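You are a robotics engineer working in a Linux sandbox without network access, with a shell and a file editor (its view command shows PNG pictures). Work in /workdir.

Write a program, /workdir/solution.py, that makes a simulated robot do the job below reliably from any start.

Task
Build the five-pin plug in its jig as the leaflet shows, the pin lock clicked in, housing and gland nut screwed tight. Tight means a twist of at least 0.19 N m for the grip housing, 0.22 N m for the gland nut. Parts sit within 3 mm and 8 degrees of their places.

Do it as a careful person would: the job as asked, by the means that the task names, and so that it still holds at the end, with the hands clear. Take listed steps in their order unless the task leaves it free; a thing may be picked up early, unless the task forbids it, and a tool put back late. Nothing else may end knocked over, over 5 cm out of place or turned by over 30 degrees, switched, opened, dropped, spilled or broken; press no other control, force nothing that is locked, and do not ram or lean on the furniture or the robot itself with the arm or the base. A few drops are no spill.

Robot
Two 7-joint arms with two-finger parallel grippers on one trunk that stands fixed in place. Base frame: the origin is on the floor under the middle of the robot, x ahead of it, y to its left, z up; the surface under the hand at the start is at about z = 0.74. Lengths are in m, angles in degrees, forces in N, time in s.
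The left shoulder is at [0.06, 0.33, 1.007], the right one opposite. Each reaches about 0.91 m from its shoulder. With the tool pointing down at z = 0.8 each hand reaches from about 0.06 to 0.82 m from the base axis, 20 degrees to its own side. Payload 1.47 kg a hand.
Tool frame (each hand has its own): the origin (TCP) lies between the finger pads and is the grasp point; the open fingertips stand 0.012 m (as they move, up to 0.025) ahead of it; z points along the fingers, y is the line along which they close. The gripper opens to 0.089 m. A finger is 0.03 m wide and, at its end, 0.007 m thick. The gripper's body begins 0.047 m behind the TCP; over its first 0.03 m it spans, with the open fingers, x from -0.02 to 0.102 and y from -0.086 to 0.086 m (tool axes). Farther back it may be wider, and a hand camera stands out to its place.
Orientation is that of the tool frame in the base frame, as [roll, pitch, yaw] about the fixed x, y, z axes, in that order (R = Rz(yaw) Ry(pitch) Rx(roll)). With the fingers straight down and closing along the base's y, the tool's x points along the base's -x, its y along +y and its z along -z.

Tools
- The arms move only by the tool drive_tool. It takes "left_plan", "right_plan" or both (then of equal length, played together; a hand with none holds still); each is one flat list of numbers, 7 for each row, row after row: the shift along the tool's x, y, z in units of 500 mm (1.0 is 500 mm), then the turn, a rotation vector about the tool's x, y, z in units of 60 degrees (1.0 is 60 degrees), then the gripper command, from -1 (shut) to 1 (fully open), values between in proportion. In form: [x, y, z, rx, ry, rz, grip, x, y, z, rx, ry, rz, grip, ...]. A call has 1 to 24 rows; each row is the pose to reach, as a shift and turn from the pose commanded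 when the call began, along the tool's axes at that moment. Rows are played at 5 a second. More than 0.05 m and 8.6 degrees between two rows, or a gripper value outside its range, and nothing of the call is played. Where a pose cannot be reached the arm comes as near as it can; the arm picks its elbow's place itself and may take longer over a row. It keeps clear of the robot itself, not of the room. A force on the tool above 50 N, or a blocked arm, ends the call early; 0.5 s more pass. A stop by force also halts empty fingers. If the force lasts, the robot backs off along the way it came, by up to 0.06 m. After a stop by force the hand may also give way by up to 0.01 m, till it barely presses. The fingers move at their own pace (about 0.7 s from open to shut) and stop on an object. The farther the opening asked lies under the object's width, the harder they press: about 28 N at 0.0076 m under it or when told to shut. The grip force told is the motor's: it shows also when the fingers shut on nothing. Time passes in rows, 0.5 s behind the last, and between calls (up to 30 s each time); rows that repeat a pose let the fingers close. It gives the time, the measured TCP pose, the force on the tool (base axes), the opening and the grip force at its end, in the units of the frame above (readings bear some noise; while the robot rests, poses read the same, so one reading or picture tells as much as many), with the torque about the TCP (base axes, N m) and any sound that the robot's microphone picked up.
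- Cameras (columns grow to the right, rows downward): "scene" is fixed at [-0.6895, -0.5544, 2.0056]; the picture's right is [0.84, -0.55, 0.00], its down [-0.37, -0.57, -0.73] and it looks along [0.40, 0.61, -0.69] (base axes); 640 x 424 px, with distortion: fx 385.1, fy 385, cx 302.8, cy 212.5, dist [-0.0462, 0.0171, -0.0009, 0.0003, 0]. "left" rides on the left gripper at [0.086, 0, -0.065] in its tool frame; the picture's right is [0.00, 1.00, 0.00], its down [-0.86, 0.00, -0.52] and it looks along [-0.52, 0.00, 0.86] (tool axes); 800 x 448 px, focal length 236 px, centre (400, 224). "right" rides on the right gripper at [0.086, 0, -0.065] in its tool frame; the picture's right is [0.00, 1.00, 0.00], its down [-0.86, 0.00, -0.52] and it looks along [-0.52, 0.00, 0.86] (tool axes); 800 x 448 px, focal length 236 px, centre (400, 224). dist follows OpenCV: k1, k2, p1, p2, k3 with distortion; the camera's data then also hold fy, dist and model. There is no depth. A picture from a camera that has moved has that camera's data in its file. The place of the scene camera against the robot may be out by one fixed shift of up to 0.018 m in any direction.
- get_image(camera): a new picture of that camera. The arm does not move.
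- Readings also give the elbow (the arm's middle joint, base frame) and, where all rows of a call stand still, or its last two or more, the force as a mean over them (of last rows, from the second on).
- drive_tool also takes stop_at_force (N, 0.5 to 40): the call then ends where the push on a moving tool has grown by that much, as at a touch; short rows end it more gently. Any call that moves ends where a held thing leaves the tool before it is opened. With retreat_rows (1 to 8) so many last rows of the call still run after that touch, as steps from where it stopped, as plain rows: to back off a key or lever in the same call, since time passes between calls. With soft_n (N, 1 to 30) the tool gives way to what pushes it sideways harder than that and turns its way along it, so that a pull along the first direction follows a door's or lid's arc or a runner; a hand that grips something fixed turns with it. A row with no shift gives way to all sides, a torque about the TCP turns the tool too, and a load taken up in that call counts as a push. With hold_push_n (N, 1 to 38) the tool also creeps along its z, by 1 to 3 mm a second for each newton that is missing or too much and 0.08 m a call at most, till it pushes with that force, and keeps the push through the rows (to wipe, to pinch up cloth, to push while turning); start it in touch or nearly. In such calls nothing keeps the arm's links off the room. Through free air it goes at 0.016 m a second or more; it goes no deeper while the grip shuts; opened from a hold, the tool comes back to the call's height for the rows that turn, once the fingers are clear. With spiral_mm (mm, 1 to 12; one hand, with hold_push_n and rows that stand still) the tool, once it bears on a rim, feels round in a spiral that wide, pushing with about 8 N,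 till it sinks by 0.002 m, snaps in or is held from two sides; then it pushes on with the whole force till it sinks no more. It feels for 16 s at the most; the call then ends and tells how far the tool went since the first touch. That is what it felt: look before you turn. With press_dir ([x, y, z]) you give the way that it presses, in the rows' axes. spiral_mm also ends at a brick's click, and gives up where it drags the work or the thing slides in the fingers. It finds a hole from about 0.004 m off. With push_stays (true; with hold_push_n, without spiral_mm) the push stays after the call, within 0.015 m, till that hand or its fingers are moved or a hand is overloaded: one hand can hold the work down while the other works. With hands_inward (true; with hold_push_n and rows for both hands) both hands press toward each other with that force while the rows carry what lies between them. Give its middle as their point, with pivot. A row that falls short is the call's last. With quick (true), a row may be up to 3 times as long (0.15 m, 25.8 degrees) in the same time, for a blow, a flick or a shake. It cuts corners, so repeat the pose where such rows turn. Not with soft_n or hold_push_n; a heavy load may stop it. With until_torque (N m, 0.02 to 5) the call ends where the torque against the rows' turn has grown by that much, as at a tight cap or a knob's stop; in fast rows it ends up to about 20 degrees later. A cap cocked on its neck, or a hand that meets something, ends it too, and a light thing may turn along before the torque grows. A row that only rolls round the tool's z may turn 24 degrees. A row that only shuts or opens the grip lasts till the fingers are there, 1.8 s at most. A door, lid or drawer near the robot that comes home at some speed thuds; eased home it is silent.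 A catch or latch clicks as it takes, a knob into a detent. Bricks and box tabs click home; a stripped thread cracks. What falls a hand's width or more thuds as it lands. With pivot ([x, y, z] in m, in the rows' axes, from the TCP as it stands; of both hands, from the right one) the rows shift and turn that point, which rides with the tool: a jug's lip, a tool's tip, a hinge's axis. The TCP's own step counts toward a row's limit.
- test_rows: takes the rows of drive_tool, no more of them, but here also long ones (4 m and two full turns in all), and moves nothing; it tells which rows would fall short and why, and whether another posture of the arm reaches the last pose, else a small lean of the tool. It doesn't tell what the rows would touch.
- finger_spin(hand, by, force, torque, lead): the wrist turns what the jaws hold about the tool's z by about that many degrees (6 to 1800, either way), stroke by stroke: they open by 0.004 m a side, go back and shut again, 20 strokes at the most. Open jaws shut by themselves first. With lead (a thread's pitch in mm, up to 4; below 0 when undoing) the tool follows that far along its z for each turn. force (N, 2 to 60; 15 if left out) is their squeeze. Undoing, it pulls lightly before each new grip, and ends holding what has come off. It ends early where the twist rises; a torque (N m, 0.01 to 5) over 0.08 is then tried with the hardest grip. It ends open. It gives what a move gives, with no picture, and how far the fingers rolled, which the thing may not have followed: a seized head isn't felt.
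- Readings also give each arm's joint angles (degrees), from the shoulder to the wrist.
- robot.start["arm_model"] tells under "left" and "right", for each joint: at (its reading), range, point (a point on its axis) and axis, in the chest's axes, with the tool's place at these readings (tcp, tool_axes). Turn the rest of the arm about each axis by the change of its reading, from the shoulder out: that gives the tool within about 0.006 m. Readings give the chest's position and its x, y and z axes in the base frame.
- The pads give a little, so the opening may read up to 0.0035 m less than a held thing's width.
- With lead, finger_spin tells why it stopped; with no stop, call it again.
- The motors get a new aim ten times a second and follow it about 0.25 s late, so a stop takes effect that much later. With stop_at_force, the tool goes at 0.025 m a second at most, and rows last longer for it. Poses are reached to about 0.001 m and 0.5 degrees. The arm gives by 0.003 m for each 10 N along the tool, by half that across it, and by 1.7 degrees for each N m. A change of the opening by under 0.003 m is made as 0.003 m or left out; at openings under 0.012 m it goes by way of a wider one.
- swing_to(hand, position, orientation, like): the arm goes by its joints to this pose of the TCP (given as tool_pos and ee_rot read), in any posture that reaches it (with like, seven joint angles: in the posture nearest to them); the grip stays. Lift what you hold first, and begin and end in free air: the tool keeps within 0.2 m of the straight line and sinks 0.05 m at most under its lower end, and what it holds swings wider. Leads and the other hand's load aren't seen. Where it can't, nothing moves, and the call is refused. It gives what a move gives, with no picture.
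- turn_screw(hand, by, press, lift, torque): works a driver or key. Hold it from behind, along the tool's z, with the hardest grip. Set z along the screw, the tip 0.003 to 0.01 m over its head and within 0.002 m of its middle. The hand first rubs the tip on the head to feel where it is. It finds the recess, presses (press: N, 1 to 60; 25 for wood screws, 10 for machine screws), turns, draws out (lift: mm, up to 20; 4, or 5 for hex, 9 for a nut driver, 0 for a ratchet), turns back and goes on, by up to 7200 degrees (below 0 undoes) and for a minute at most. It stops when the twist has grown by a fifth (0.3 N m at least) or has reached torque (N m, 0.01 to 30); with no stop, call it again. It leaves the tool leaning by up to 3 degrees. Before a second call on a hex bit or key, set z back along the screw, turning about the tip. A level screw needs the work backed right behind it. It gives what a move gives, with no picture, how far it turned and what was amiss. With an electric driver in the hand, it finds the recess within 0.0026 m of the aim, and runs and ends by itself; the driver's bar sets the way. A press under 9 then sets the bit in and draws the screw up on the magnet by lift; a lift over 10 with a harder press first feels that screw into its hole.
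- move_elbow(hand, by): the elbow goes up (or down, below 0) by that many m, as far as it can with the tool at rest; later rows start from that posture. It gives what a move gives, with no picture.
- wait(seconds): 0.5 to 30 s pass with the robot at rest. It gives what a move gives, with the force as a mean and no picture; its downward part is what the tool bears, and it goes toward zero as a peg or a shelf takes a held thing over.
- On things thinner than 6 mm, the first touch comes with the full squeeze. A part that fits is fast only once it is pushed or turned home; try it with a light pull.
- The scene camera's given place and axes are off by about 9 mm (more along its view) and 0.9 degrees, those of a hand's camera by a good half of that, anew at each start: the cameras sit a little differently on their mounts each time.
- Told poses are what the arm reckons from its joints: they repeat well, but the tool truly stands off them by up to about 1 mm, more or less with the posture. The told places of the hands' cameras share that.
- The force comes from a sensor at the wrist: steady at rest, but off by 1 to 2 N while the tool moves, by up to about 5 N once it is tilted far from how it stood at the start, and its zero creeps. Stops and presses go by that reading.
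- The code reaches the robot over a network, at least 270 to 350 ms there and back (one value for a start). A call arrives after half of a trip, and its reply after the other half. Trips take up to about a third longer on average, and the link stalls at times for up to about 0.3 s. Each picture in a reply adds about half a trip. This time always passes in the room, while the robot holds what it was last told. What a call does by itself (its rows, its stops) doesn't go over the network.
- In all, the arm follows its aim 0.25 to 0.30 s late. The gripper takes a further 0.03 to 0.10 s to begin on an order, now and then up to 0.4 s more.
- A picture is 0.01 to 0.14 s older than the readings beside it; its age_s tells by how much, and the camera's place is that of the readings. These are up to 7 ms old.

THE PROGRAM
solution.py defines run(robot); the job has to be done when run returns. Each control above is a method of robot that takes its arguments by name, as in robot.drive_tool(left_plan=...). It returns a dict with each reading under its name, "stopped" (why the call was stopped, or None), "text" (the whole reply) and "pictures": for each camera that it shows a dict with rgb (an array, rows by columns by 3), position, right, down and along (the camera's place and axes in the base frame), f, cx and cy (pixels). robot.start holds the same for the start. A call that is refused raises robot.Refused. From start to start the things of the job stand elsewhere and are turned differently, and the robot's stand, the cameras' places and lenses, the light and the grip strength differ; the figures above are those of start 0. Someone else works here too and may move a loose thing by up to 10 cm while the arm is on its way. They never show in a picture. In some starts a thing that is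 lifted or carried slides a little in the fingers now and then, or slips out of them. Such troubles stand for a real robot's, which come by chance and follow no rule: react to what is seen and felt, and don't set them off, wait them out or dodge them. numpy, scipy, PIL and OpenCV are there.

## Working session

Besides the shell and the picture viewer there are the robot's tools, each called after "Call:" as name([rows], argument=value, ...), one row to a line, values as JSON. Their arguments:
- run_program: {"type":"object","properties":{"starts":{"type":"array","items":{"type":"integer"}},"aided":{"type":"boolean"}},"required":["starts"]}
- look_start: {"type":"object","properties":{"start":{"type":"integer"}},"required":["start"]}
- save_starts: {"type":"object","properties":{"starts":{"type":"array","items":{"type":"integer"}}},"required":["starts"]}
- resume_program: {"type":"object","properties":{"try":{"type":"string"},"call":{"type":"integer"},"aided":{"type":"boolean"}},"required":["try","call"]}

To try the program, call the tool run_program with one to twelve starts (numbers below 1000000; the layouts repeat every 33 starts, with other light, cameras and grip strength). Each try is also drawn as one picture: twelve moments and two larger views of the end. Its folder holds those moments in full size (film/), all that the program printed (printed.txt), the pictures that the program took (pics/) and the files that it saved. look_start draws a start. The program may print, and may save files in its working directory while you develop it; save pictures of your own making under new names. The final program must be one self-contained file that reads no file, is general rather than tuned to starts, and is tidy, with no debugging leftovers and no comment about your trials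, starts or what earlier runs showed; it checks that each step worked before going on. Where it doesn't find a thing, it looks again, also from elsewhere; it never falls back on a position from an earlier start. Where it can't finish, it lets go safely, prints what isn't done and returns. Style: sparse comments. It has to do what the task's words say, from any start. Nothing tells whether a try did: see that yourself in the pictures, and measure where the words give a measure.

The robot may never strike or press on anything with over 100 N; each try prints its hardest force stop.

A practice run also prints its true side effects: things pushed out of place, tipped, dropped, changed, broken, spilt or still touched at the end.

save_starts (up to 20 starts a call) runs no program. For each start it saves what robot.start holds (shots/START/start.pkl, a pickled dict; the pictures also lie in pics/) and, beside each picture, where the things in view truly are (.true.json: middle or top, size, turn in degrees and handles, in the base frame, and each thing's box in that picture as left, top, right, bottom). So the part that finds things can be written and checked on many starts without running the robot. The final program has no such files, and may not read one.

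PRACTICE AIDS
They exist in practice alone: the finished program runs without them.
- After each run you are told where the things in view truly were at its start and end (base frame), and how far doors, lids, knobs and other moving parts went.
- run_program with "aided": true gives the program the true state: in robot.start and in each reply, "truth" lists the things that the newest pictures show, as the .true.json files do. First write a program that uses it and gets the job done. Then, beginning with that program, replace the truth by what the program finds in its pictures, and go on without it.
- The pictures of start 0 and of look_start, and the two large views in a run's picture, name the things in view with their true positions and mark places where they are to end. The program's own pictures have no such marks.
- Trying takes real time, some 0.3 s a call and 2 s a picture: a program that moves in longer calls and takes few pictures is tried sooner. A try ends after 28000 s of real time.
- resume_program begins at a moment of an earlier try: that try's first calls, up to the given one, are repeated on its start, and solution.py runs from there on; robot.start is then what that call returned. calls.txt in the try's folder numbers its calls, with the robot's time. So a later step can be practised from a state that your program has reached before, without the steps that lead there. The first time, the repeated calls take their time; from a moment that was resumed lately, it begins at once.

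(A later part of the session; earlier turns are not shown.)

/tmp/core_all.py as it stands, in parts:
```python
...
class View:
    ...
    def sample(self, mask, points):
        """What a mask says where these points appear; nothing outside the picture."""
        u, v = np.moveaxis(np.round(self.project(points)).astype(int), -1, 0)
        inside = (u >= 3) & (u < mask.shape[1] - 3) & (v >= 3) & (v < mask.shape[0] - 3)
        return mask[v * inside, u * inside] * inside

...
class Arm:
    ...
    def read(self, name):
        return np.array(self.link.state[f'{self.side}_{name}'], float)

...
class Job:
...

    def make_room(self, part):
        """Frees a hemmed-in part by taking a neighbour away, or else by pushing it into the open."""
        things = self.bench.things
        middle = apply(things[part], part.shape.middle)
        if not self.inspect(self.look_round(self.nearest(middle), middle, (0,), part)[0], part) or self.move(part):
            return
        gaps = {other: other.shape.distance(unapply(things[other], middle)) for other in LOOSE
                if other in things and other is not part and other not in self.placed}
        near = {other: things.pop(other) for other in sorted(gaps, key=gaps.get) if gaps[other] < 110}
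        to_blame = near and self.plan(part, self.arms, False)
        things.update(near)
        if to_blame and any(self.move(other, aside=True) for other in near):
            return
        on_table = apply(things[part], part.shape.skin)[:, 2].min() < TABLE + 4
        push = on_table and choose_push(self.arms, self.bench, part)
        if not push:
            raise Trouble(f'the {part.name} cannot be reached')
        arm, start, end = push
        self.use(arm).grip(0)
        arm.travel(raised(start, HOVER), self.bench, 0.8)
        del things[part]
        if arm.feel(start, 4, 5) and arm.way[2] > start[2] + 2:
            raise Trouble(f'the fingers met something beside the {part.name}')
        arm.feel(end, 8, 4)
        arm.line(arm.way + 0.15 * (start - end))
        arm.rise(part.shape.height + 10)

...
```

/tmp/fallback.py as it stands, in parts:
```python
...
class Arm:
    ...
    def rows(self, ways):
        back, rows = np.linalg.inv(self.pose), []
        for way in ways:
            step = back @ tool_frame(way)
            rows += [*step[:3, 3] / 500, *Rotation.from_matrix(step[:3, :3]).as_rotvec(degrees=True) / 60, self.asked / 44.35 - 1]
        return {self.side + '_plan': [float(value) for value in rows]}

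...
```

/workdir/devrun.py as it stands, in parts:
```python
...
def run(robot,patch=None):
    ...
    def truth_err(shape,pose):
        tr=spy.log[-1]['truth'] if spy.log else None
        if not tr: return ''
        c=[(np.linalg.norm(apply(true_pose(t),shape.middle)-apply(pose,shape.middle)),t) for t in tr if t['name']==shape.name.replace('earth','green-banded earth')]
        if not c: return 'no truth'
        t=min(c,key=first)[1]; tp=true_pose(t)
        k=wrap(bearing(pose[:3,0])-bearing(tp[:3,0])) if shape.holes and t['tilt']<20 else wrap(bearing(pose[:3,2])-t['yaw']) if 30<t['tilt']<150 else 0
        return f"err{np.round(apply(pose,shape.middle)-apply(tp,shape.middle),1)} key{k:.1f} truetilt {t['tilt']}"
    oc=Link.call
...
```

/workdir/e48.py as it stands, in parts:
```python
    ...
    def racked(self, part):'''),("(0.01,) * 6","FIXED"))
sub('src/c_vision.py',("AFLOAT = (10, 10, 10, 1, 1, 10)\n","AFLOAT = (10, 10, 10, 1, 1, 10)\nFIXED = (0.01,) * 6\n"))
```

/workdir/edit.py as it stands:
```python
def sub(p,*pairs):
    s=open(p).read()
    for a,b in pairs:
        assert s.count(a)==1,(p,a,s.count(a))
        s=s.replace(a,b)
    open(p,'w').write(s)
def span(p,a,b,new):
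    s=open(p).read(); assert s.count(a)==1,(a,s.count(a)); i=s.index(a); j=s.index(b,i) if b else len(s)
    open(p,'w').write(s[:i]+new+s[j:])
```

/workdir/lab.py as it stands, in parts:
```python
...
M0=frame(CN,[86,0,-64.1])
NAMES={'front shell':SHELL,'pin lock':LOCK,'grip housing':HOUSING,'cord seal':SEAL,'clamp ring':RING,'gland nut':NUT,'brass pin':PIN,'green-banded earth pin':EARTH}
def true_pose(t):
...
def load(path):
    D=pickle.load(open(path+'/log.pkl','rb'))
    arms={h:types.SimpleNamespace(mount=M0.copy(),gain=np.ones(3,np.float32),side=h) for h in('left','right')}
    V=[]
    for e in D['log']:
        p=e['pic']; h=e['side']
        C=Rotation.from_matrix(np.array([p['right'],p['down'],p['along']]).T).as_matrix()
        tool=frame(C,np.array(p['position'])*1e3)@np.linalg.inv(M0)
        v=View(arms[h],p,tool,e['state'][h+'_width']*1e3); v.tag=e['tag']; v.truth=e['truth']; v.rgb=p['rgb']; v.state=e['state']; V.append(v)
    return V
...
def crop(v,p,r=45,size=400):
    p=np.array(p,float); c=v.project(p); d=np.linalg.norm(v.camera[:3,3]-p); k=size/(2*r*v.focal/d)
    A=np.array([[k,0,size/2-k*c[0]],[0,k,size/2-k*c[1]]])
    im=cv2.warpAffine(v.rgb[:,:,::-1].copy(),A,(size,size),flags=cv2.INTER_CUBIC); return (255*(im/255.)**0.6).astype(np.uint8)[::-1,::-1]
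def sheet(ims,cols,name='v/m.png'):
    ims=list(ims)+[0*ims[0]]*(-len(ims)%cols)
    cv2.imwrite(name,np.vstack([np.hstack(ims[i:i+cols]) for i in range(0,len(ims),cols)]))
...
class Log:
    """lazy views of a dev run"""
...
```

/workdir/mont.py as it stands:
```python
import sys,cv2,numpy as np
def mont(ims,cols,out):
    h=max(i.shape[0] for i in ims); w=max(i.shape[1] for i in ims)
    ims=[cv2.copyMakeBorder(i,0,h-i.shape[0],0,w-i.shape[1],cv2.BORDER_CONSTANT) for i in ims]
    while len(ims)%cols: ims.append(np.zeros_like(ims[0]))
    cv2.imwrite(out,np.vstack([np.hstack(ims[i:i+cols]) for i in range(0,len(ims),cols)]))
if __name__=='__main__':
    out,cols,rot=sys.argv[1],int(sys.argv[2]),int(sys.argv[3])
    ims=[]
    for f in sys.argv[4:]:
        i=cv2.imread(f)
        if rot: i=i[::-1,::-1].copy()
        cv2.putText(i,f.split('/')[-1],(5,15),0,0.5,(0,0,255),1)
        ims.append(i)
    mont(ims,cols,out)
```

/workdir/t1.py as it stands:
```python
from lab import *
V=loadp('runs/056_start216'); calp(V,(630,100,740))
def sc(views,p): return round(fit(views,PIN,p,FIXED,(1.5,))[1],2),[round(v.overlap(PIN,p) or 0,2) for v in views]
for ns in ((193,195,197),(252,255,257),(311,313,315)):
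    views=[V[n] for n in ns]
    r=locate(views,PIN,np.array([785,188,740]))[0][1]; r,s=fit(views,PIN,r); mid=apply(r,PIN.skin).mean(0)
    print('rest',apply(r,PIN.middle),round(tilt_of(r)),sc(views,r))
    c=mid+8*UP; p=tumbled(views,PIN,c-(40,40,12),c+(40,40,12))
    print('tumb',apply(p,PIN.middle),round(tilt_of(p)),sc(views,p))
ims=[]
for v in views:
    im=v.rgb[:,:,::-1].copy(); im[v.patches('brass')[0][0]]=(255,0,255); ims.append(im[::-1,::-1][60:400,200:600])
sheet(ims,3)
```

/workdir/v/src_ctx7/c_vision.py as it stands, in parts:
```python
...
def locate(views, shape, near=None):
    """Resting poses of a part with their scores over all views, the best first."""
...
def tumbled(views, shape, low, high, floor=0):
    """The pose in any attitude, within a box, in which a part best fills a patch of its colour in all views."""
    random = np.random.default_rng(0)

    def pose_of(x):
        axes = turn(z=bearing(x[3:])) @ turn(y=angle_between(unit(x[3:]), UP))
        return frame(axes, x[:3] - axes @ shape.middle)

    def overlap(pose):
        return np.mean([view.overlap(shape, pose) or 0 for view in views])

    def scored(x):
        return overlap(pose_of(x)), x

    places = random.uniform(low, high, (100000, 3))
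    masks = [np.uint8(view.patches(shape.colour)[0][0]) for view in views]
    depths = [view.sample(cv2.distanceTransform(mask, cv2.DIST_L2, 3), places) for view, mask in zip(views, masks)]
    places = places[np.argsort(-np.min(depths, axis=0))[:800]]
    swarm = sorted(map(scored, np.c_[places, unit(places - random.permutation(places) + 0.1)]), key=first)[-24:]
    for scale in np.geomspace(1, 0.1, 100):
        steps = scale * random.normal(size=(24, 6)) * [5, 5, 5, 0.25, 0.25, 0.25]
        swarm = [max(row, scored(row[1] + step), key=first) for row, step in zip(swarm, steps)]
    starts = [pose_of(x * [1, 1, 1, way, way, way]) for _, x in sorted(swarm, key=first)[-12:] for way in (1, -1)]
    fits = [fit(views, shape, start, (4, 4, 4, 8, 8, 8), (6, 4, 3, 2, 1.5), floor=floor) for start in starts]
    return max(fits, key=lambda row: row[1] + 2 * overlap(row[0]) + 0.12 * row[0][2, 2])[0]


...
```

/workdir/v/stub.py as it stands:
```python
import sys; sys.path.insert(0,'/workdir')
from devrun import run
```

View /workdir/v/m.png

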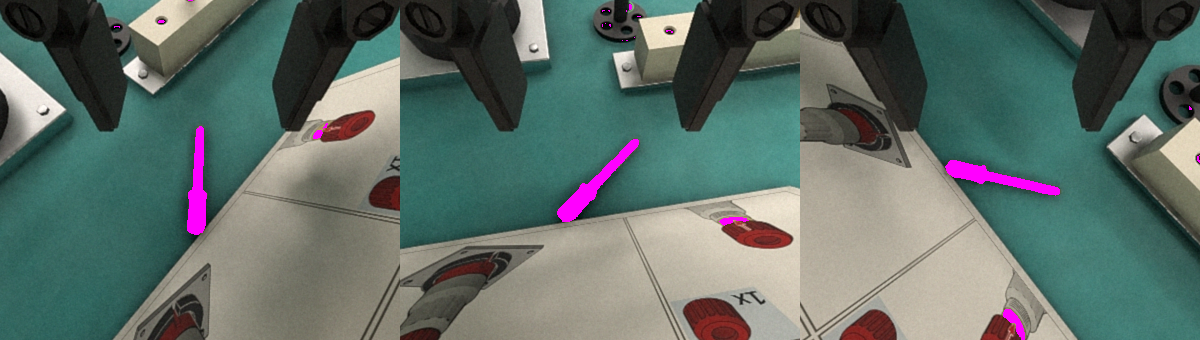

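```bash
cd /workdir && python3 - <<'E'
from edit import *
sub('src/c_vision.py',
("""for way in (1, -1)]
    fits =""","""for way in (1, -1)]
    starts += [] if floor else [pose for _, pose in locate(views, shape, (low + high) / 2)[:3]]
    fits ="""))
E
python3 t1.py; grep -n "def guesses" -A8 src/c_vision.py | tail -3; ls tum*.py 2>/dev/null
```

```text
left 10 [629.52  99.77 739.68] [-0.4   5.47  6.02]
right 10 [628.47 100.87 739.49] [-0.73  3.71  4.53]
rest [783.94 188.6  744.94] 85 (np.float64(0.6), [np.float64(0.9), np.float64(0.85), np.float64(0.83)])
tumb [784.18 188.3  746.44] 83 (np.float64(0.56), [np.float64(0.89), np.float64(0.86), np.float64(0.87)])
rest [783.8  188.85 744.55] 85 (np.float64(0.65), [np.float64(0.9), np.float64(0.85), np.float64(0.88)])
tumb [783.8  188.63 744.89] 84 (np.float64(0.6), [np.float64(0.9), np.float64(0.85), np.float64(0.92)])
rest [783.61 188.6  744.44] 85 (np.float64(0.62), [np.float64(0.88), np.float64(0.87), np.float64(0.91)])
tumb [784.   188.32 746.28] 83 (np.float64(0.61), [np.float64(0.9), np.float64(0.86), np.float64(0.89)])
115-            for tilt in shape.rests if area > 25 else ():
116-                level = apply(shape.resting([0, 0], tilt), shape.middle)[2]
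117-                spot = self.on_level(np.array([moments['m10'], moments['m01']]) / area, level)
```

```bash
cd /workdir && cat > t1.py <<'E'
from lab import *
ims=[]; rows=[]
for f in sorted(glob.glob('runs/0[34]*/dev.txt')):
    if 'clamp ring' not in open(f).read() or not any('clamp ring' in l and ('truetilt 1' in l and l.strip().split('truetilt ')[1][:3] in('180','179') or 'truetilt 9' in l) for l in open(f)): continue
    run=f.split('/')[1]; L=Log(run)
    for i,e in enumerate(L.E):
        for t in e['truth'] or []:
            if t['name']=='clamp ring':
                c=np.array(t['centre'])*1e3; d=np.linalg.norm(np.array(e['pic']['position'])*1e3-c)
                if d<190 and (e['tag'] in('pick','on_plug')) and L[i].sample(L[i].free,c[None])[0] and (e.get('fits') and e['fits'][0][0]=='clamp ring'):
                    rows.append((run,i,t['tilt'])); im=crop(L[i],c,r=24,size=250).copy(); cv2.putText(im,f"{run[-8:]} {i} t{t['tilt']}",(3,15),0,0.5,(0,0,0),1); ims.append(im)
print(rows); sheet(ims[:24],6)
E
python3 t1.py; ls v | tr '\n' ' '
```

```text
[('030_start16', 137, 0), ('030_start16', 138, 0), ('030_start16', 140, 0), ('030_start16', 141, 0), ('035_start17', 131, 0), ('035_start17', 132, 0), ('035_start17', 144, 180), ('035_start17', 145, 180), ('035_start17', 148, 180)]
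c0.txt c1.txt c2.txt c3a.txt c3b.txt c4a.txt c4b.txt cand1.py cand2.py cand3.py fallback1.py fallback2.py held.pkl ih.pkl ih0.pkl ih1.pkl inhand.pkl m.png m201.pkl mode r0.png r12.png r18.png r24.png r30.png r6.png src_ctx3 src_ctx5 src_ctx6 src_ctx7 st_housing.pkl st_nut.pkl st_seal.pkl stub.py t12a.txt t12b.txt tumbled.pkl 
```

View /workdir/v/m.png

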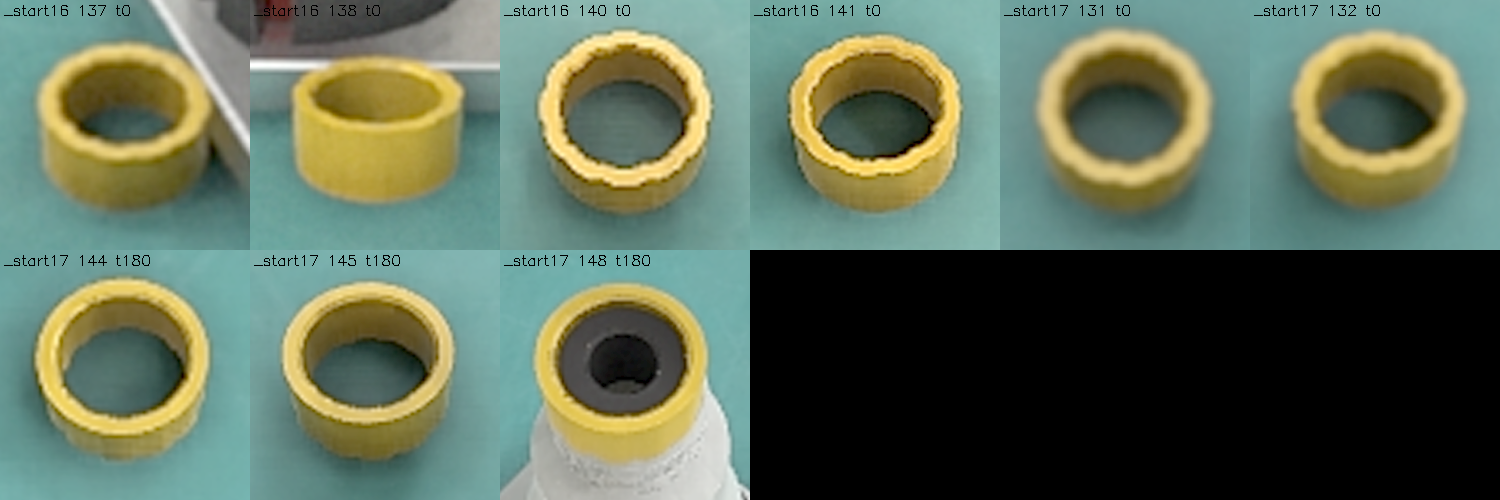

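```bash
cd /workdir && cat > ring1.py <<'E'
from lab import *
out=[]; seals=[]
for f in sorted(glob.glob('runs/0[234]*/log.pkl')):
    run=f.split('/')[1]
    try: L=Log(run)
    except Exception: continue
    for i,e in enumerate(L.E):
        if 'mount' not in e or 'offset' not in e: break
        F=e.get('fits')
        if not F or e['tag'] not in('pick','make_room') or F[0][0] not in('clamp ring','cord seal'): continue
        for t in e['truth'] or []:
            if t['name']==F[0][0]:
                k={k:e[k] for k in('pic','side','mount','offset','truth','state','tag')}
                if t['name']=='clamp ring': out.append((run,i,t,k))
                elif t['tilt']>170 or len(seals)<6:
                    im=crop(L[i],np.array(t['centre'])*1e3,r=22,size=200).copy(); cv2.putText(im,f"t{t['tilt']}",(3,15),0,0.5,(0,0,0),1); seals.append(im)
pickle.dump(out,open('v/ring.pkl','wb')); print(len(out),[o[2]['tilt'] for o in out])
sheet(seals[:12],6)
E
python3 ring1.py
```

```text
79 [0, 0, 0, 0, 0, 0, 0, 0, 0, 0, 0, 0, 0, 0, 0, 0, 0, 0, 0, 0, 0, 0, 180, 180, 0, 0, 0, 0, 0, 0, 0, 0, 0, 0, 0, 0, 0, 0, 0, 0, 0, 0, 0, 0, 0, 0, 0, 0, 0, 0, 0, 0, 0, 0, 0, 0, 0, 0, 0, 0, 0, 0, 180, 180, 0, 0, 3, 0, 0, 0, 0, 0, 0, 0, 0, 0, 0, 0, 0]
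```

View /workdir/v/m.png

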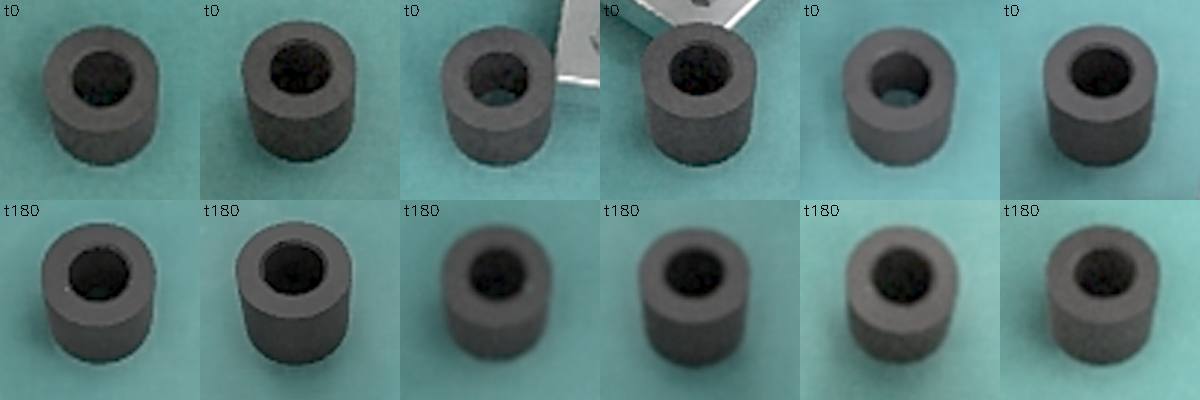

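```bash
cd /workdir && ls && wc -l src/*.py solution.py v/cand3.py && diff <(cat solution.py) v/cand3.py && echo same && cat mk.sh
```

```text
__pycache__
ba.py
cover.py
cover2.py
cover3.py
cover4.py
dev.py
devrun.py
devstate.py
e40.py
e41.py
e42.py
e43.py
e44.py
e45.py
e46.py
e47.py
e48.py
e49.py
edit.py
ev.sh
ev2.sh
exp1.py
exp10.py
exp2.py
exp3.py
exp4.py
exp6.py
exp7.py
exp8.py
exp9.py
geo.py
hook.py
ih2.py
ih3.py
ih_data.py
ih_eval.py
lab.py
lg.sh
mk.sh
mont.py
offl.py
picks.py
pics
replay.py
ring1.py
runs
shots
show.py
solution.py
src
start0
t1.py
t10.py
t11.py
t12.py
t13.py
t14.py
t15.py
t16.py
t17.py
t2.py
t3.py
t4.py
t40.py
t41.py
t42.py
t43.py
t44.py
t45.py
t46.py
t47.py
t48.py
t5.py
t6.py
t7.py
t8.py
t9.py
tries.py
v
verify.py
   148 src/a_geometry.py
   129 src/b_shapes.py
   315 src/c_vision.py
   263 src/d_arm.py
   167 src/e_plan.py
   623 src/f_job.py
  1644 solution.py
  1644 v/cand3.py
  4933 total
same
#!/bin/bash
# mk.sh dev|final
cd /workdir
if [ "$1" = dev ]; then cp v/stub.py solution.py; else cat src/[a-z]_*.py > solution.py; fi
```

```bash
cd /workdir && cat src/a_geometry.py src/b_shapes.py
```

```text
"""Builds the five-pin plug in its jig. Lengths are in mm, angles in degrees, forces in N.

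A "way" is a tool pose (x, y, z, yaw, pitch, roll); without roll the fingers close along a level line.
A part's frame has its origin at the foot, z along the axis and x toward the rib or green mark.
"""
import heapq
import itertools
from contextlib import suppress
from functools import partial
from typing import NamedTuple

import cv2
import numpy as np
from scipy.optimize import least_squares
from scipy.spatial.transform import Rotation

TABLE = 740.0
UP = np.array([0, 0, 1.0])


class Trouble(Exception):
    pass


# ---------------------------------------------------------------- geometry

def turn(x=0.0, y=0.0, z=0.0):
    return Rotation.from_rotvec([x, y, z], degrees=True).as_matrix()


def rotation_of(axes):
    return Rotation.from_matrix(axes).as_rotvec(degrees=True)


def frame(axes=np.eye(3), origin=(0, 0, 0)):
    pose = np.eye(4)
    pose[:3, :3], pose[:3, 3] = axes, origin
    return pose


def apply(pose, points):
    return points @ pose[:3, :3].T + pose[:3, 3]


def unapply(pose, points):
    return (points - pose[:3, 3]) @ pose[:3, :3]


def unit(v):
    return v / np.maximum(np.linalg.norm(v, axis=-1, keepdims=True), 1e-9)


def wrap(angle):
    return (angle + 180) % 360 - 180


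def bearing(v):
    return np.degrees(np.arctan2(v[..., 1], v[..., 0]))


def heading(angle):
    a = np.radians(angle)
    return np.stack([np.cos(a), np.sin(a), 0 * a], -1)


def angle_between(a, b):
    return np.degrees(np.arccos(np.clip((a * b).sum(-1), -1, 1)))


def tilt_of(pose):
    return angle_between(pose[:3, 2], UP)


def ways_at(points, yaw=0.0, pitch=0.0, roll=0.0):
    return np.stack(np.broadcast_arrays(*np.moveaxis(np.asarray(points, float), -1, 0), yaw, pitch, roll), -1)


def tool_axes(yaw, pitch=0.0, roll=0.0):
    """At yaw 0 the camera is on the robot's side and a positive pitch points the fingers away from it."""
    yaw, pitch, roll = np.broadcast_arrays(yaw, pitch, roll)
    ahead, a, b = heading(yaw), np.radians(pitch)[..., None], np.radians(roll)[..., None]
    up = np.cos(b) * UP - np.sin(b) * heading(yaw + 90)
    x, z = -np.cos(a) * ahead - np.sin(a) * up, np.sin(a) * ahead - np.cos(a) * up
    return np.stack([x, np.cross(z, x), z], -1)


def axes_of(ways):
    return tool_axes(*np.moveaxis(ways[..., 3:], -1, 0))


def tool_frame(way):
    return frame(axes_of(way), way[:3])


def raised(ways, height):
    """Higher by that much, square to the line along which the fingers close."""
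    return ways - height * ways_at(tool_axes(ways[..., 3], 0, ways[..., 5])[..., 2])


def between(a, b, step, swing):
    """Ways from a to b, without a."""
    count = max(np.linalg.norm((b - a)[:3]) / step, np.linalg.norm((b - a)[3:]) / swing)
    return np.linspace(a, b, int(count) + 2)[1:]


def combinations(*choices):
    return np.array(list(itertools.product(*choices))).T


def box_distance(points, low, high):
    gap = np.maximum(np.subtract(low, points), points - high)
    return np.linalg.norm(np.maximum(gap, 0), axis=-1) + np.minimum(gap.max(-1), 0)


def box_points(low, high, step):
    ticks = [np.linspace(a, b, int(abs(b - a) / step) + 2) for a, b in zip(low, high)]
    points = np.stack(np.meshgrid(*ticks), -1).reshape(-1, 3)
    return points[((points == low) | (points == high)).any(1)]


def circle(radius, z, count=24, centre=(0, 0, 0)):
    return radius * heading((np.arange(count) + 0.5) * 360 / count) + z * UP + centre


# ---------------------------------------------------------------- the hand

def fingertip(opening):
    """How far the fingertips stand ahead of the TCP."""
    return float(np.interp(opening, [22, 45, 67, 89], [24.5, 22.5, 18.5, 12.2]))


def finger_boxes(opening):
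    tip, y = fingertip(opening), opening / 2
    knuckle, level = np.interp(opening, [0, 44, 89], [52, 72, 86]), np.interp(opening, [0, 44, 89], [-34, -42, -47])
    boxes = [((-15, y, tip - 5), (15, y + 8, tip)), ((-15, y, tip - 45), (15, y + 14, tip - 5)),
             ((-8, y, level), (8, (y + 14 + knuckle) / 2, tip - 42)), ((-8, y, -90), (8, knuckle, level))]
    return boxes + [((a[0], -b[1], a[2]), (b[0], -a[1], b[2])) for a, b in boxes]


HAND_BOXES = [((-20, -52, -85), (20, 52, -43)), ((-38, -48, -190), (38, 48, -85)),
              ((-58, -16, -118), (-38, 16, -82)), ((80, -22, -100), (110, 22, -60)),
              ((38, -16, -130), (95, 16, -88))]
BODY_POINTS = np.vstack([box_points(*box, 11 if box[1][2] > -70 else 22) for box in HAND_BOXES]
                        + [circle(65, z, 10) for z in (-195, -240, -285)])


def hand_points(opening):
    return np.vstack([box_points(*box, 8 if box[1][0] > 10 else 12) for box in finger_boxes(opening)] + [BODY_POINTS])


# ---------------------------------------------------------------- the things

class Shape:
    """A turned body: (radius, height) outlines, further visible circles and lines, and how it is gripped.

    rests: tilts at which it can lie; leans: tilts from which it sinks to the nearest of these; zones: heights
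    between which the pads can take it, the first for putting it in; low: how near its foot the fingers may come then.
    """

    def __init__(self, name, colour, outer, inner=(), holes=(), lines=(), rests=(0,), leans=(), zones=((0, 0),), low=0):
        self.name, self.colour, self.rests, self.leans, self.low = name, colour, rests, leans, low
        self.zone, *self.other_zones = zones
        self.outer, self.inner = np.array(outer, float), np.array(inner, float).reshape(-1, 2)
        self.holes, self.lines = holes, lines
        self.radius, self.height = self.outer.max(0)
        self.middle = UP * self.height / 2
        self.rings = np.array([circle(r, z) for r, z in self.outer])
        heights = np.r_[self.outer[:, 1], np.arange(5, self.height, 9)]
        self.skin = np.vstack([circle(self.radius_at(z), z, 14) for z in heights])

    def radius_at(self, z):
        return np.interp(z, self.outer[:, 1] + 1e-3 * np.arange(len(self.outer)), self.outer[:, 0])

    def distance(self, points):
        r, z = np.hypot(points[..., 0], points[..., 1]), points[..., 2]
        best = np.full(r.shape, np.inf)
        for (r0, z0), (r1, z1) in zip(self.outer, self.outer[1:]):
            if z1 > z0:
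                out, over = r - np.interp(z, [z0, z1], [r0, r1]), np.maximum(z0 - z, z - z1)
                gap = np.hypot(np.maximum(out, 0), np.maximum(over, 0)) + np.minimum(np.maximum(out, over), 0)
                best = np.minimum(best, gap)
        return best

    def contains(self, points):
        r, z = np.hypot(points[..., 0], points[..., 1]), points[..., 2]
        bore = np.interp(z, self.inner[:, 1], self.inner[:, 0], 0, 0) if len(self.inner) else 0
        return (z > 0.05) & (z < self.height - 0.05) & (r < self.radius_at(z) - 0.1) & (r > bore + 0.1)

    def resting(self, middle, tilt=0.0, toward=0.0):
        axes = turn(z=toward) @ turn(y=tilt)
        origin = np.r_[middle[:2], 0] - axes @ self.middle
        origin[2] = TABLE - (self.outer[:, 1] * axes[2, 2] - self.outer[:, 0] * abs(np.sin(np.radians(tilt)))).min()
        return frame(axes, origin)

    def edges(self, eye, keyed):
        """Points and directions of the edges that show from eye."""
        rims = [(r, z, np.zeros(3)) for r, z in np.vstack([self.outer, self.inner])] + list(self.holes if keyed else ())
        points, along = [], []
        for r, z, centre in rims:
            ring = circle(1, 0, int(np.clip(2.5 * r, 14, 60)))
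            points.append(centre + r * ring + z * UP)
            along.append(np.cross(UP, ring))
        lines = list(self.lines if keyed else ())
        for (r0, z0), (r1, z1) in zip(self.outer, self.outer[1:]):
            if z1 - z0 > 4:
                cosine = (r0 + (r1 - r0) * (eye[2] - z0) / (z1 - z0)) / max(np.hypot(*eye[:2]), 1e-6)
                for sign in (-1, 1) if abs(cosine) < 1 else ():
                    out = heading(bearing(eye) + sign * np.degrees(np.arccos(cosine)))
                    lines.append((r0 * out + z0 * UP, r1 * out + z1 * UP))
        for a, b in lines:
            run = np.linspace(a, b, int(np.linalg.norm(np.subtract(a, b)) / 3) + 3)[1:-1]
            points.append(run)
            along.append(np.tile(unit(np.subtract(b, a)), (len(run), 1)))
        points, along = np.vstack(points), np.vstack(along)
        rays = points[:, None] + unit(eye - points)[:, None] * np.geomspace(1.2, 110, 45)[:, None]
        shown = ~self.contains(rays).any(1)
        return points[shown], along[shown]


def rectangle(x, y, z):
    corners = [np.array(c, float) for c in ((x, y, z), (-x, y, z), (-x, -y, z), (x, -y, z))]
    return list(zip(corners, corners[1:] + corners[:1]))


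PIN_CIRCLE = 15 * heading(72.0 * np.arange(5))
JIG = Shape('jig', 'dark', [(45.5, 12), (45.5, 34)], [(32.3, 12), (32.3, 32.5), (33.8, 34)],
            lines=rectangle(55, 65, 12))
SHELL = Shape('front shell', 'red', [(31.5, 0), (31.5, 50), (26.3, 50), (26.3, 68)], [(24, 58), (24, 68)],
              holes=[(4.7, 58, c) for c in PIN_CIRCLE[1:]] + [(5.3, 58, PIN_CIRCLE[0]), (8, 58, PIN_CIRCLE[0])],
              rests=(0, 90, 180), zones=((32, 49.5), (2, 20), (51, 68)), low=31)
EARTH = Shape('earth pin', 'brass', [(3.5, 0), (3.5, 55), (7.5, 55), (7.5, 57.5), (6, 57.5), (6, 79)],
              [(4, 62), (4, 79)], rests=(86,), leans=(60,), zones=((64, 79), (25, 50), (2, 25)), low=48)
PIN = Shape('brass pin', 'brass', [(2.5, 0), (2.5, 50), (6.25, 50), (6.25, 52.5), (5, 52.5), (5, 74)],
            [(2.7, 60), (2.7, 74)], rests=(86,), leans=(60,), zones=((59, 74), (25, 45), (2, 25)), low=44)
LOCK = Shape('pin lock', 'dark', [(23.8, 0), (23.8, 5), (6, 5), (6, 39)],
             holes=[(5.2, 5, c) for c in PIN_CIRCLE[1:]] + [(6.4, 5, PIN_CIRCLE[0]), (8.6, 5, PIN_CIRCLE[0])],
             rests=(0, 117.6), leans=(40,), zones=((14, 39), (0, 5)), low=23)
HOUSING = Shape('grip housing', 'white', [(30.6, 0), (30.6, 30), (25.1, 42), (22.7, 78), (16.4, 85.4), (16.4, 105)],
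                [(27.7, 0), (27.7, 20), (12.7, 85), (12.7, 105)],
                rests=(99.4, 0, 180), zones=((52, 78), (4, 29), (87, 105)), low=30)
SEAL = Shape('cord seal', 'dark', [(12, 0), (12, 20.5)], [(6.3, 0), (6.3, 20.5)],
             rests=(0, 90), zones=((3, 20.5),), low=10.5)
RING = Shape('clamp ring', 'brass', [(15.6, 0), (15.6, 14)], [(13.5, 0), (12.3, 1.4), (12.3, 14)],
             rests=(0, 90), zones=((3, 14),), low=2)
NUT = Shape('gland nut', 'red', [(21, 0), (21, 26.5), (17, 32)], [(17, 0), (17, 26), (9.25, 28), (9.25, 32)],
            rests=(0, 90, 180), zones=((4, 26),), low=3)


class Bench:
    """What the hands have to keep clear of.

    things: the pose of each part that is known and not in a hand; bumps: grasps on the way to which a hand was stopped.
    """

    def __init__(self, jig, rack, leaflet):
        self.jig, self.rack, self.leaflet = jig, rack, leaflet
        self.things, self.bumps = {}, []

    def gaps(self, points, skip=None):
        """The distance of each point from all but the table; exact only when near."""
        sheet = unapply(self.leaflet, points)
        face = sheet @ unit(np.array([-265.0, 0, 140]))
        gaps = np.maximum(box_distance(sheet, (0, -212, -50), (195, 212, 267)), face)
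        blocks = [(self.jig, 90, lambda p: np.minimum(JIG.distance(p), box_distance(p, (-55, -65, 0), (55, 65, 12)))),
                  (self.rack, 105, lambda p: np.minimum(box_distance(p, (-14, -78, 0), (14, 78, 36)),
                                                        box_distance(p, (-20, -98, 0), (20, 98, 8))))]
        blocks += [(pose, np.hypot(part.shape.radius, part.shape.height), part.shape.distance)
                   for part, pose in self.things.items() if part is not skip]
        for pose, size, distance in blocks:
            near = ((points - pose[:3, 3]) ** 2).sum(-1) < (size + 30) ** 2
            gaps[near] = np.minimum(gaps[near], distance(unapply(pose, points[near])))
        return gaps

    def clearance(self, ways, body, skip=None):
        """For each way, how far the body's points keep from the things and from the table."""
        points = body @ axes_of(ways).transpose(0, 2, 1) + ways[:, None, :3]
        return self.gaps(points, skip).min(1), points[..., 2].min(1) - TABLE
```

```bash
cd /workdir && cat src/c_vision.py
```

```text
# ---------------------------------------------------------------- seeing

class View:
    """A hand camera's picture, with its colours scaled to the teal of the bench."""

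    def __init__(self, arm, picture, tool, opening):
        self.arm, self.tool, self.opening = arm, tool, opening
        self.focal, self.centre = picture['f'], np.array([picture['cx'], picture['cy']]) - 0.5
        image = cv2.GaussianBlur(np.asarray(picture['rgb'], np.float32), (0, 0), 0.6) + 1
        r, g, b = image.transpose(2, 0, 1)
        teal = (g > 1.4 * r) & (b > 1.25 * r) & (b > 0.75 * g) & (b < 1.35 * g) & (g > 50)
        if teal.sum() > 5000:
            arm.gain = np.float32([60, 135, 130]) / np.median(image[teal], axis=0)
        self.image = image * arm.gain
        r, g, b = self.image.transpose(2, 0, 1)
        self.teal = (r < 0.6 * g) & (b > 0.78 * g)
        self.green = np.clip(1.2 - (np.maximum(r, 1.3 * b) + 5) / g, 0, 0.3) / 0.3
        red = (r > 1.3 * g) & (b > 0.62 * g)
        brass = (b < 0.72 * g) & ~red
        plain = ~(self.teal | red | brass)
        black = ((g < 42) & ~red) | (self.green > 0.9)
        self.masks = {'red': [red], 'brass': [brass], 'white': [plain & (g > 100), plain & (g > 145)],
                      'dark': [black | (plain & (g < 95) & (r < 1.1 * g)), black | (plain & (g < 68) & (r < 1.1 * g))]}
        self.renew()

    def renew(self):
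        self.camera, self.solids = self.tool @ self.arm.mount, {}
        hand = np.zeros(self.teal.shape, np.uint8)
        for low, high in finger_boxes(self.opening) + HAND_BOXES[:1]:
            corners = self.project(apply(self.tool, box_points(np.add(low, -1), np.add(high, 1), 500)))
            cv2.fillConvexPoly(hand, cv2.convexHull(corners.astype(np.int32)), 1)
        self.free = hand == 0

    def project(self, points):
        q = unapply(self.camera, points)
        return q[..., :2] / np.maximum(q[..., 2:], 5) * self.focal + self.centre

    def on_level(self, pixel, z):
        ray = self.camera[:3, :3] @ np.r_[(pixel - self.centre) / self.focal, 1]
        return self.camera[:3, 3] + ray * (z - self.camera[2, 3]) / min(ray[2], -0.05)

    def sample(self, mask, points):
        """What a mask says where these points appear; nothing outside the picture."""
        u, v = np.moveaxis(np.round(self.project(points)).astype(int), -1, 0)
        inside = (u >= 3) & (u < mask.shape[1] - 3) & (v >= 3) & (v < mask.shape[0] - 3)
        return mask[v * inside, u * inside] * inside

    def patches(self, colour):
        """The masks of a colour, tidied and with their holes filled, each with its outlines."""
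        if colour not in self.solids:
            self.solids[colour] = []
            for mask in self.masks[colour]:
                mask = (mask & self.free).astype(np.uint8)
                if colour != 'brass':
                    mask = cv2.morphologyEx(mask, cv2.MORPH_OPEN, np.ones((3, 3)))
                mask = cv2.morphologyEx(mask, cv2.MORPH_CLOSE, np.ones((3, 3)))
                outlines = cv2.findContours(mask, cv2.RETR_EXTERNAL, cv2.CHAIN_APPROX_NONE)[0]
                cv2.drawContours(mask, outlines, -1, 1, -1)
                self.solids[colour].append((mask > 0, outlines))
        return self.solids[colour]

    def silhouette(self, shape, pose):
        rings = self.project(apply(pose, shape.rings))
        low, high = rings.min((0, 1)), rings.max((0, 1))
        if max(high - low) > 400 or min(high) < 0 or (low > self.free.shape[::-1]).any():
            return None, None
        corner = low.astype(int) - 20
        patch = np.zeros((high.astype(int) + 20 - corner)[::-1], np.uint8)
        rings = np.round((rings - corner) * 8).astype(np.int32)
        for i in range(len(rings) - 1):
            cv2.fillConvexPoly(patch, cv2.convexHull(rings[i:i + 2].reshape(-1, 2)), 1, shift=3)
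        return patch, corner

    def hide(self, shape, pose):
        patch, corner = self.silhouette(shape, pose)
        if patch is not None:
            self.free &= ~window(cv2.dilate(patch, np.ones((7, 7))) > 0, -corner, self.free.shape)

    def overlap(self, shape, pose):
        """How well the outline meets a patch of the part's colour (0 to 1), or None if it is out of sight."""
        patch, corner = self.silhouette(shape, pose)
        if patch is None:
            return None
        body = (patch > 0) & window(self.free, corner, patch.shape)
        if body.sum() < 0.75 * patch.sum():
            return None
        near = cv2.distanceTransform(1 - patch, cv2.DIST_L2, 3) < 2 + 0.2 * np.sqrt(patch.sum())
        masks = [window(mask, corner, patch.shape) for mask, _ in self.patches(shape.colour)]
        return max((body & mask).sum() / (body | (mask & near)).sum() for mask in masks)

    def coloured(self, shape, pose, floor):
        """The share of a part's near side, above floor, that shows its colour; if dark like a hole, also of its top."""
        points = apply(pose, 0.9 * shape.skin + 0.1 * shape.middle)
        sides = [unit(shape.skin[:, :2]) @ unit(unapply(pose, self.camera[:3, 3])[:2]) > 0.5]
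        if shape.colour == 'dark':
            sides.append(points[:, 2] > points[:, 2].max() - 3)
        shown = self.sample(self.free, points) & (points[:, 2] > floor)
        matches = self.sample(self.masks[shape.colour][0], points) & shown
        return min(matches[side].sum() / max(shown[side].sum(), 1) for side in sides)

    def banded(self, pose):
        """How green an upright pin is where the earth pin has its band."""
        facing = heading(bearing(self.camera[:3, 3] - pose[:3, 3]))
        band = apply(pose, np.outer(np.linspace(63, 72, 8), UP)) + 5.5 * facing
        return self.sample(np.clip(self.image[..., 1] / self.image[..., 0] - 1.3, 0, 0.7), band).mean()

    def guesses(self, shape, near=None):
        """A resting pose for every patch that could be this part."""
        found = []
        for outline in itertools.chain(*(outlines for _, outlines in self.patches(shape.colour))):
            moments = cv2.moments(outline)
            area = moments['m00']
            for tilt in shape.rests if area > 25 else ():
                level = apply(shape.resting([0, 0], tilt), shape.middle)[2]
                spot = self.on_level(np.array([moments['m10'], moments['m01']]) / area, level)
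                if not on_bench(spot) or (near is not None and np.hypot(*(spot - near)[:2]) > 130):
                    continue
                patch, _ = self.silhouette(shape, shape.resting(spot, tilt))
                if patch is None or not 0.35 < area / patch.sum() < 2.2:
                    continue

                def match(toward):
                    pose = shape.resting(spot, tilt, toward)
                    patch, corner = self.silhouette(shape, pose)
                    if patch is not None:
                        pose[:3, 3] += spot - self.on_level(np.argwhere(patch).mean(0)[::-1] + corner, level)
                    return self.overlap(shape, pose) or 0, toward, pose

                best = max(map(match, range(0, 360, 20) if tilt % 180 else [0]), key=first)
                if tilt % 180 and best[0] > 0.3:
                    best = max(map(match, best[1] + np.arange(-12, 13, 4)), key=first)
                if best[0] > 0.45:
                    found.append(best[2])
        return found

    def measure(self, shape, pose, reach, floor):
        """Points of the part, each with the nearest strong edge in the picture: its pixel, normal and strength."""
        points, along = shape.edges(unapply(pose, self.camera[:3, 3]), keyed=tilt_of(pose) < 20)
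        keep = self.sample(self.free, apply(pose, points)) & (apply(pose, points)[:, 2] > floor)
        points, along = points[keep], along[keep]
        if len(points) == 0:
            return points, points[:, :2], points[:, :2], points[:, 0]
        pixels = self.project(apply(pose, points))
        tangent = unit(self.project(apply(pose, points + 0.1 * along)) - pixels)
        normal = tangent[:, ::-1] * [-1, 1]
        steps = np.arange(-reach - 1, reach + 1.01, 0.5)
        lines = pixels[:, None] + steps[:, None] * normal[:, None]
        profile = sum(cv2.remap(self.image, (lines + k * tangent[:, None]).astype(np.float32), None, cv2.INTER_CUBIC)
                      for k in (-1, 0, 1)) / 3
        slope = np.linalg.norm(profile[:, 2:] - profile[:, :-2], axis=2)
        before, here, after, steps = slope[:, :-2], slope[:, 1:-1], slope[:, 2:], steps[2:-2]
        score = here * ((here >= after) & (here > before)) * np.exp(-0.5 * (steps / reach) ** 2)
        best = np.arange(len(points)), score.argmax(1)
        offset = steps[best[1]] + 0.25 * (before - after)[best] / np.minimum((before - 2 * here + after)[best], -1e-3)
        strength = here[best] * (score[best] > 0)
        return points, pixels + np.clip(offset, -reach, reach)[:, None] * normal, normal, strength


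def first(row):
    return row[0]


def second(row):
    return row[1]


def window(mask, corner, size):
    out = np.zeros(size, bool)
    (u, v), (u0, v0) = corner, np.maximum(corner, 0)
    part = mask[v0:max(v + size[0], 0), u0:max(u + size[1], 0)]
    out[v0 - v:v0 - v + part.shape[0], u0 - u:u0 - u + part.shape[1]] = part
    return out


def on_bench(point):
    return 220 < point[0] < 1000 and abs(point[1]) < 750


def locate(views, shape, near=None):
    """Resting poses of a part with their scores over all views, the best first."""
    ranked = []
    for pose in itertools.chain(*(view.guesses(shape, near) for view in views)):
        scores = sorted((s for s in (view.overlap(shape, pose) for view in views) if s is not None), reverse=True)
        ranked.append((0.5 * np.mean(scores) + 0.5 * np.mean(scores[:3]) - 0.1 / len(scores), pose))
    return sorted(ranked, key=first, reverse=True)


ON_TABLE = (10, 10, 0.7, 0.5, 0.5, 10)
AFLOAT = (10, 10, 10, 1, 1, 10)
FIXED = (0.01,) * 6


def fit(views, shape, pose, spread=ON_TABLE, reaches=(4, 3, 2, 1.5), axes=np.eye(3), floor=0, pivot=None):
    """Moves a pose till its edges meet those in the pictures; gives it with the share of edges met.

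    spread is how far it may be off along and about the axes; edges below floor are left out.
    """
    start, pivot = pose, apply(pose, shape.middle) if pivot is None else pivot
    prior, change = np.diag(1 / np.array(spread, float) ** 2), np.zeros(6)
    for reach in reaches:
        edges = [view.measure(shape, pose, reach, floor) for view in views]
        for step in range(4):
            matrix, pull, met = prior.copy(), prior @ change, []
            for view, (points, pixels, normal, strength) in zip(views, edges):
                world = apply(pose, points)
                q = unapply(view.camera, world)
                error = ((view.project(world) - pixels) * normal).sum(1)
                slope = np.c_[normal, -(normal * q[:, :2]).sum(1) / q[:, 2]] * view.focal / q[:, 2:]
                lever = slope @ view.camera[:3, :3].T
                rows = np.hstack([lever @ axes, np.radians(np.cross(world - pivot, lever)) @ axes])
                scale = max(0.35, reach / (3 + step))
                weight = np.clip(strength / 8 - 0.4, 0, 1) / (1 + (error / scale) ** 2) * 300 / max(len(points), 60)
                matrix += rows.T @ (rows * weight[:, None])
                pull += rows.T @ (error * weight)
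                met.append((strength > 4) & (abs(error) < 0.8))
            change -= np.linalg.solve(matrix, pull)
            spin = turn(*axes @ change[3:])
            pose = frame(spin, pivot - spin @ pivot + axes @ change[:3]) @ start
    met = np.concatenate(met)
    return pose, met.mean() if len(met) > 15 else 0.0


def tumbled(views, shape, low, high, floor=0):
    """The pose in any attitude, within a box, in which a part best fills a patch of its colour in all views."""
    random = np.random.default_rng(0)

    def pose_of(x):
        axes = turn(z=bearing(x[3:])) @ turn(y=angle_between(unit(x[3:]), UP))
        return frame(axes, x[:3] - axes @ shape.middle)

    def overlap(pose):
        return np.mean([view.overlap(shape, pose) or 0 for view in views])

    def scored(x):
        return overlap(pose_of(x)), x

    places = random.uniform(low, high, (100000, 3))
    masks = [np.uint8(view.patches(shape.colour)[0][0]) for view in views]
    depths = [view.sample(cv2.distanceTransform(mask, cv2.DIST_L2, 3), places) for view, mask in zip(views, masks)]
    places = places[np.argsort(-np.min(depths, axis=0))[:800]]
    swarm = sorted(map(scored, np.c_[places, unit(places - random.permutation(places) + 0.1)]), key=first)[-24:]
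    for scale in np.geomspace(1, 0.1, 100):
        steps = scale * random.normal(size=(24, 6)) * [5, 5, 5, 0.25, 0.25, 0.25]
        swarm = [max(row, scored(row[1] + step), key=first) for row, step in zip(swarm, steps)]
    starts = [pose_of(x * [1, 1, 1, way, way, way]) for _, x in sorted(swarm, key=first)[-12:] for way in (1, -1)]
    starts += [] if floor else [pose for _, pose in locate(views, shape, (low + high) / 2)[:3]]
    fits = [fit(views, shape, start, (4, 4, 4, 8, 8, 8), (6, 4, 3, 2, 1.5), floor=floor) for start in starts]
    return max(fits, key=lambda row: row[1] + 2 * overlap(row[0]) + 0.12 * row[0][2, 2])[0]


def solve_mount(told, sights, jig):
    """The camera's mount and the jig's pose that agree best with the sights: views, each with the jig as seen."""
    pairs = [(view.tool, np.linalg.inv(view.camera) @ seen) for view, seen in sights]

    def poses(x):
        return told @ frame(turn(*x[3:6]), x[:3]), frame(turn(z=x[9]) @ jig[:3, :3], jig[:3, 3] + x[6:9])

    def errors(x):
        mount, place = poses(x)
        rows = [x[:6] / [4, 4, 8, 0.6, 0.6, 0.6], [(place[2, 3] - TABLE) / 0.7]]
        for tool, seen in pairs:
            pose, doubt = tool @ mount @ seen, 0.5 * max(1, np.linalg.norm(seen[:3, 3]) / 200) ** 2
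            rows.append((apply(pose, 25 * UP) - apply(place, 25 * UP)) / doubt)
            rows.append(rotation_of(pose[:3, :3] @ place[:3, :3].T) / [1, 1, 0.4] / doubt)
        return np.concatenate(rows)

    return poses(least_squares(errors, np.zeros(10), loss='soft_l1', f_scale=2).x)


def onto_brass(views, poses, span):
    """The level shift that lays upright pins best on the brass in the pictures, and how much of them it covers."""
    ticks = np.arange(-span, span + 0.1, 0.5)
    shifts = np.stack(np.meshgrid(ticks, ticks, [0]), -1).reshape(-1, 1, 3)
    points = np.vstack([apply(pose, np.outer(np.linspace(42, 74, 9), UP)) for pose in poses])
    cover = np.mean([view.sample(cv2.GaussianBlur(np.float32(view.masks['brass'][0] | (view.green > 0.5)), (0, 0), 2.5),
                                 points + shifts).mean(1) for view in views], axis=0)
    return shifts[cover.argmax(), 0], cover.max()


def key_turned(views, pose, height):
    """The pose turned about its axis so that x points at the green ring, and how green that is."""
    angles = np.arange(0, 360, 2.0)
    rings = apply(pose, 15 * heading(angles)[:, None] + circle(7.2, height, 20))
    share = sum(view.sample(view.green, rings).mean(1) for view in views) / len(views)
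    return pose @ frame(turn(z=bearing((share ** 4) @ heading(angles)))), share.max()


class BenchMap:
    """Where the bare teal top shows, seen from above."""
    CELL = 4.0

    def __init__(self, views):
        x, y = np.meshgrid(np.arange(220, 1060, self.CELL), np.arange(-760, 760, self.CELL), indexing='ij')
        self.grid = np.stack([x, y, np.full_like(x, TABLE)], -1)
        seen = sum(view.sample(view.free, self.grid).astype(float) for view in views)
        bare = sum(view.sample(view.free & view.teal, self.grid).astype(float) for view in views)
        self.bare = np.minimum(2 * bare / np.maximum(seen, 1), 1).astype(np.float32)

    def footprint(self, depth, width, open_back=False):
        """The pose of the best covered rectangle with bare top around it, and how well it stands out."""
        half = int(max(depth, width) / 2 / self.CELL) + 10
        offsets = np.stack(np.mgrid[-half:half + 1, -half:half + 1], -1) * self.CELL
        found = []
        for angle in np.arange(-30, 31, 1.5):
            x, y = np.moveaxis(offsets @ turn(z=angle)[:2, :2], -1, 0)
            out = np.maximum(abs(x) - depth / 2, abs(y) - width / 2)
            inside, rim = (out <= 0) & (out > -24), (out > 0) & (out < 14)
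            if open_back:
                rim &= x < depth / 2
            score = cv2.filter2D(self.bare, -1, (rim / rim.sum() - inside / inside.sum()).astype(np.float32))
            best = np.unravel_index(score.argmax(), score.shape)
            found.append((score[best], frame(turn(z=angle), self.grid[best])))
        return max(found, key=first)[::-1]
```

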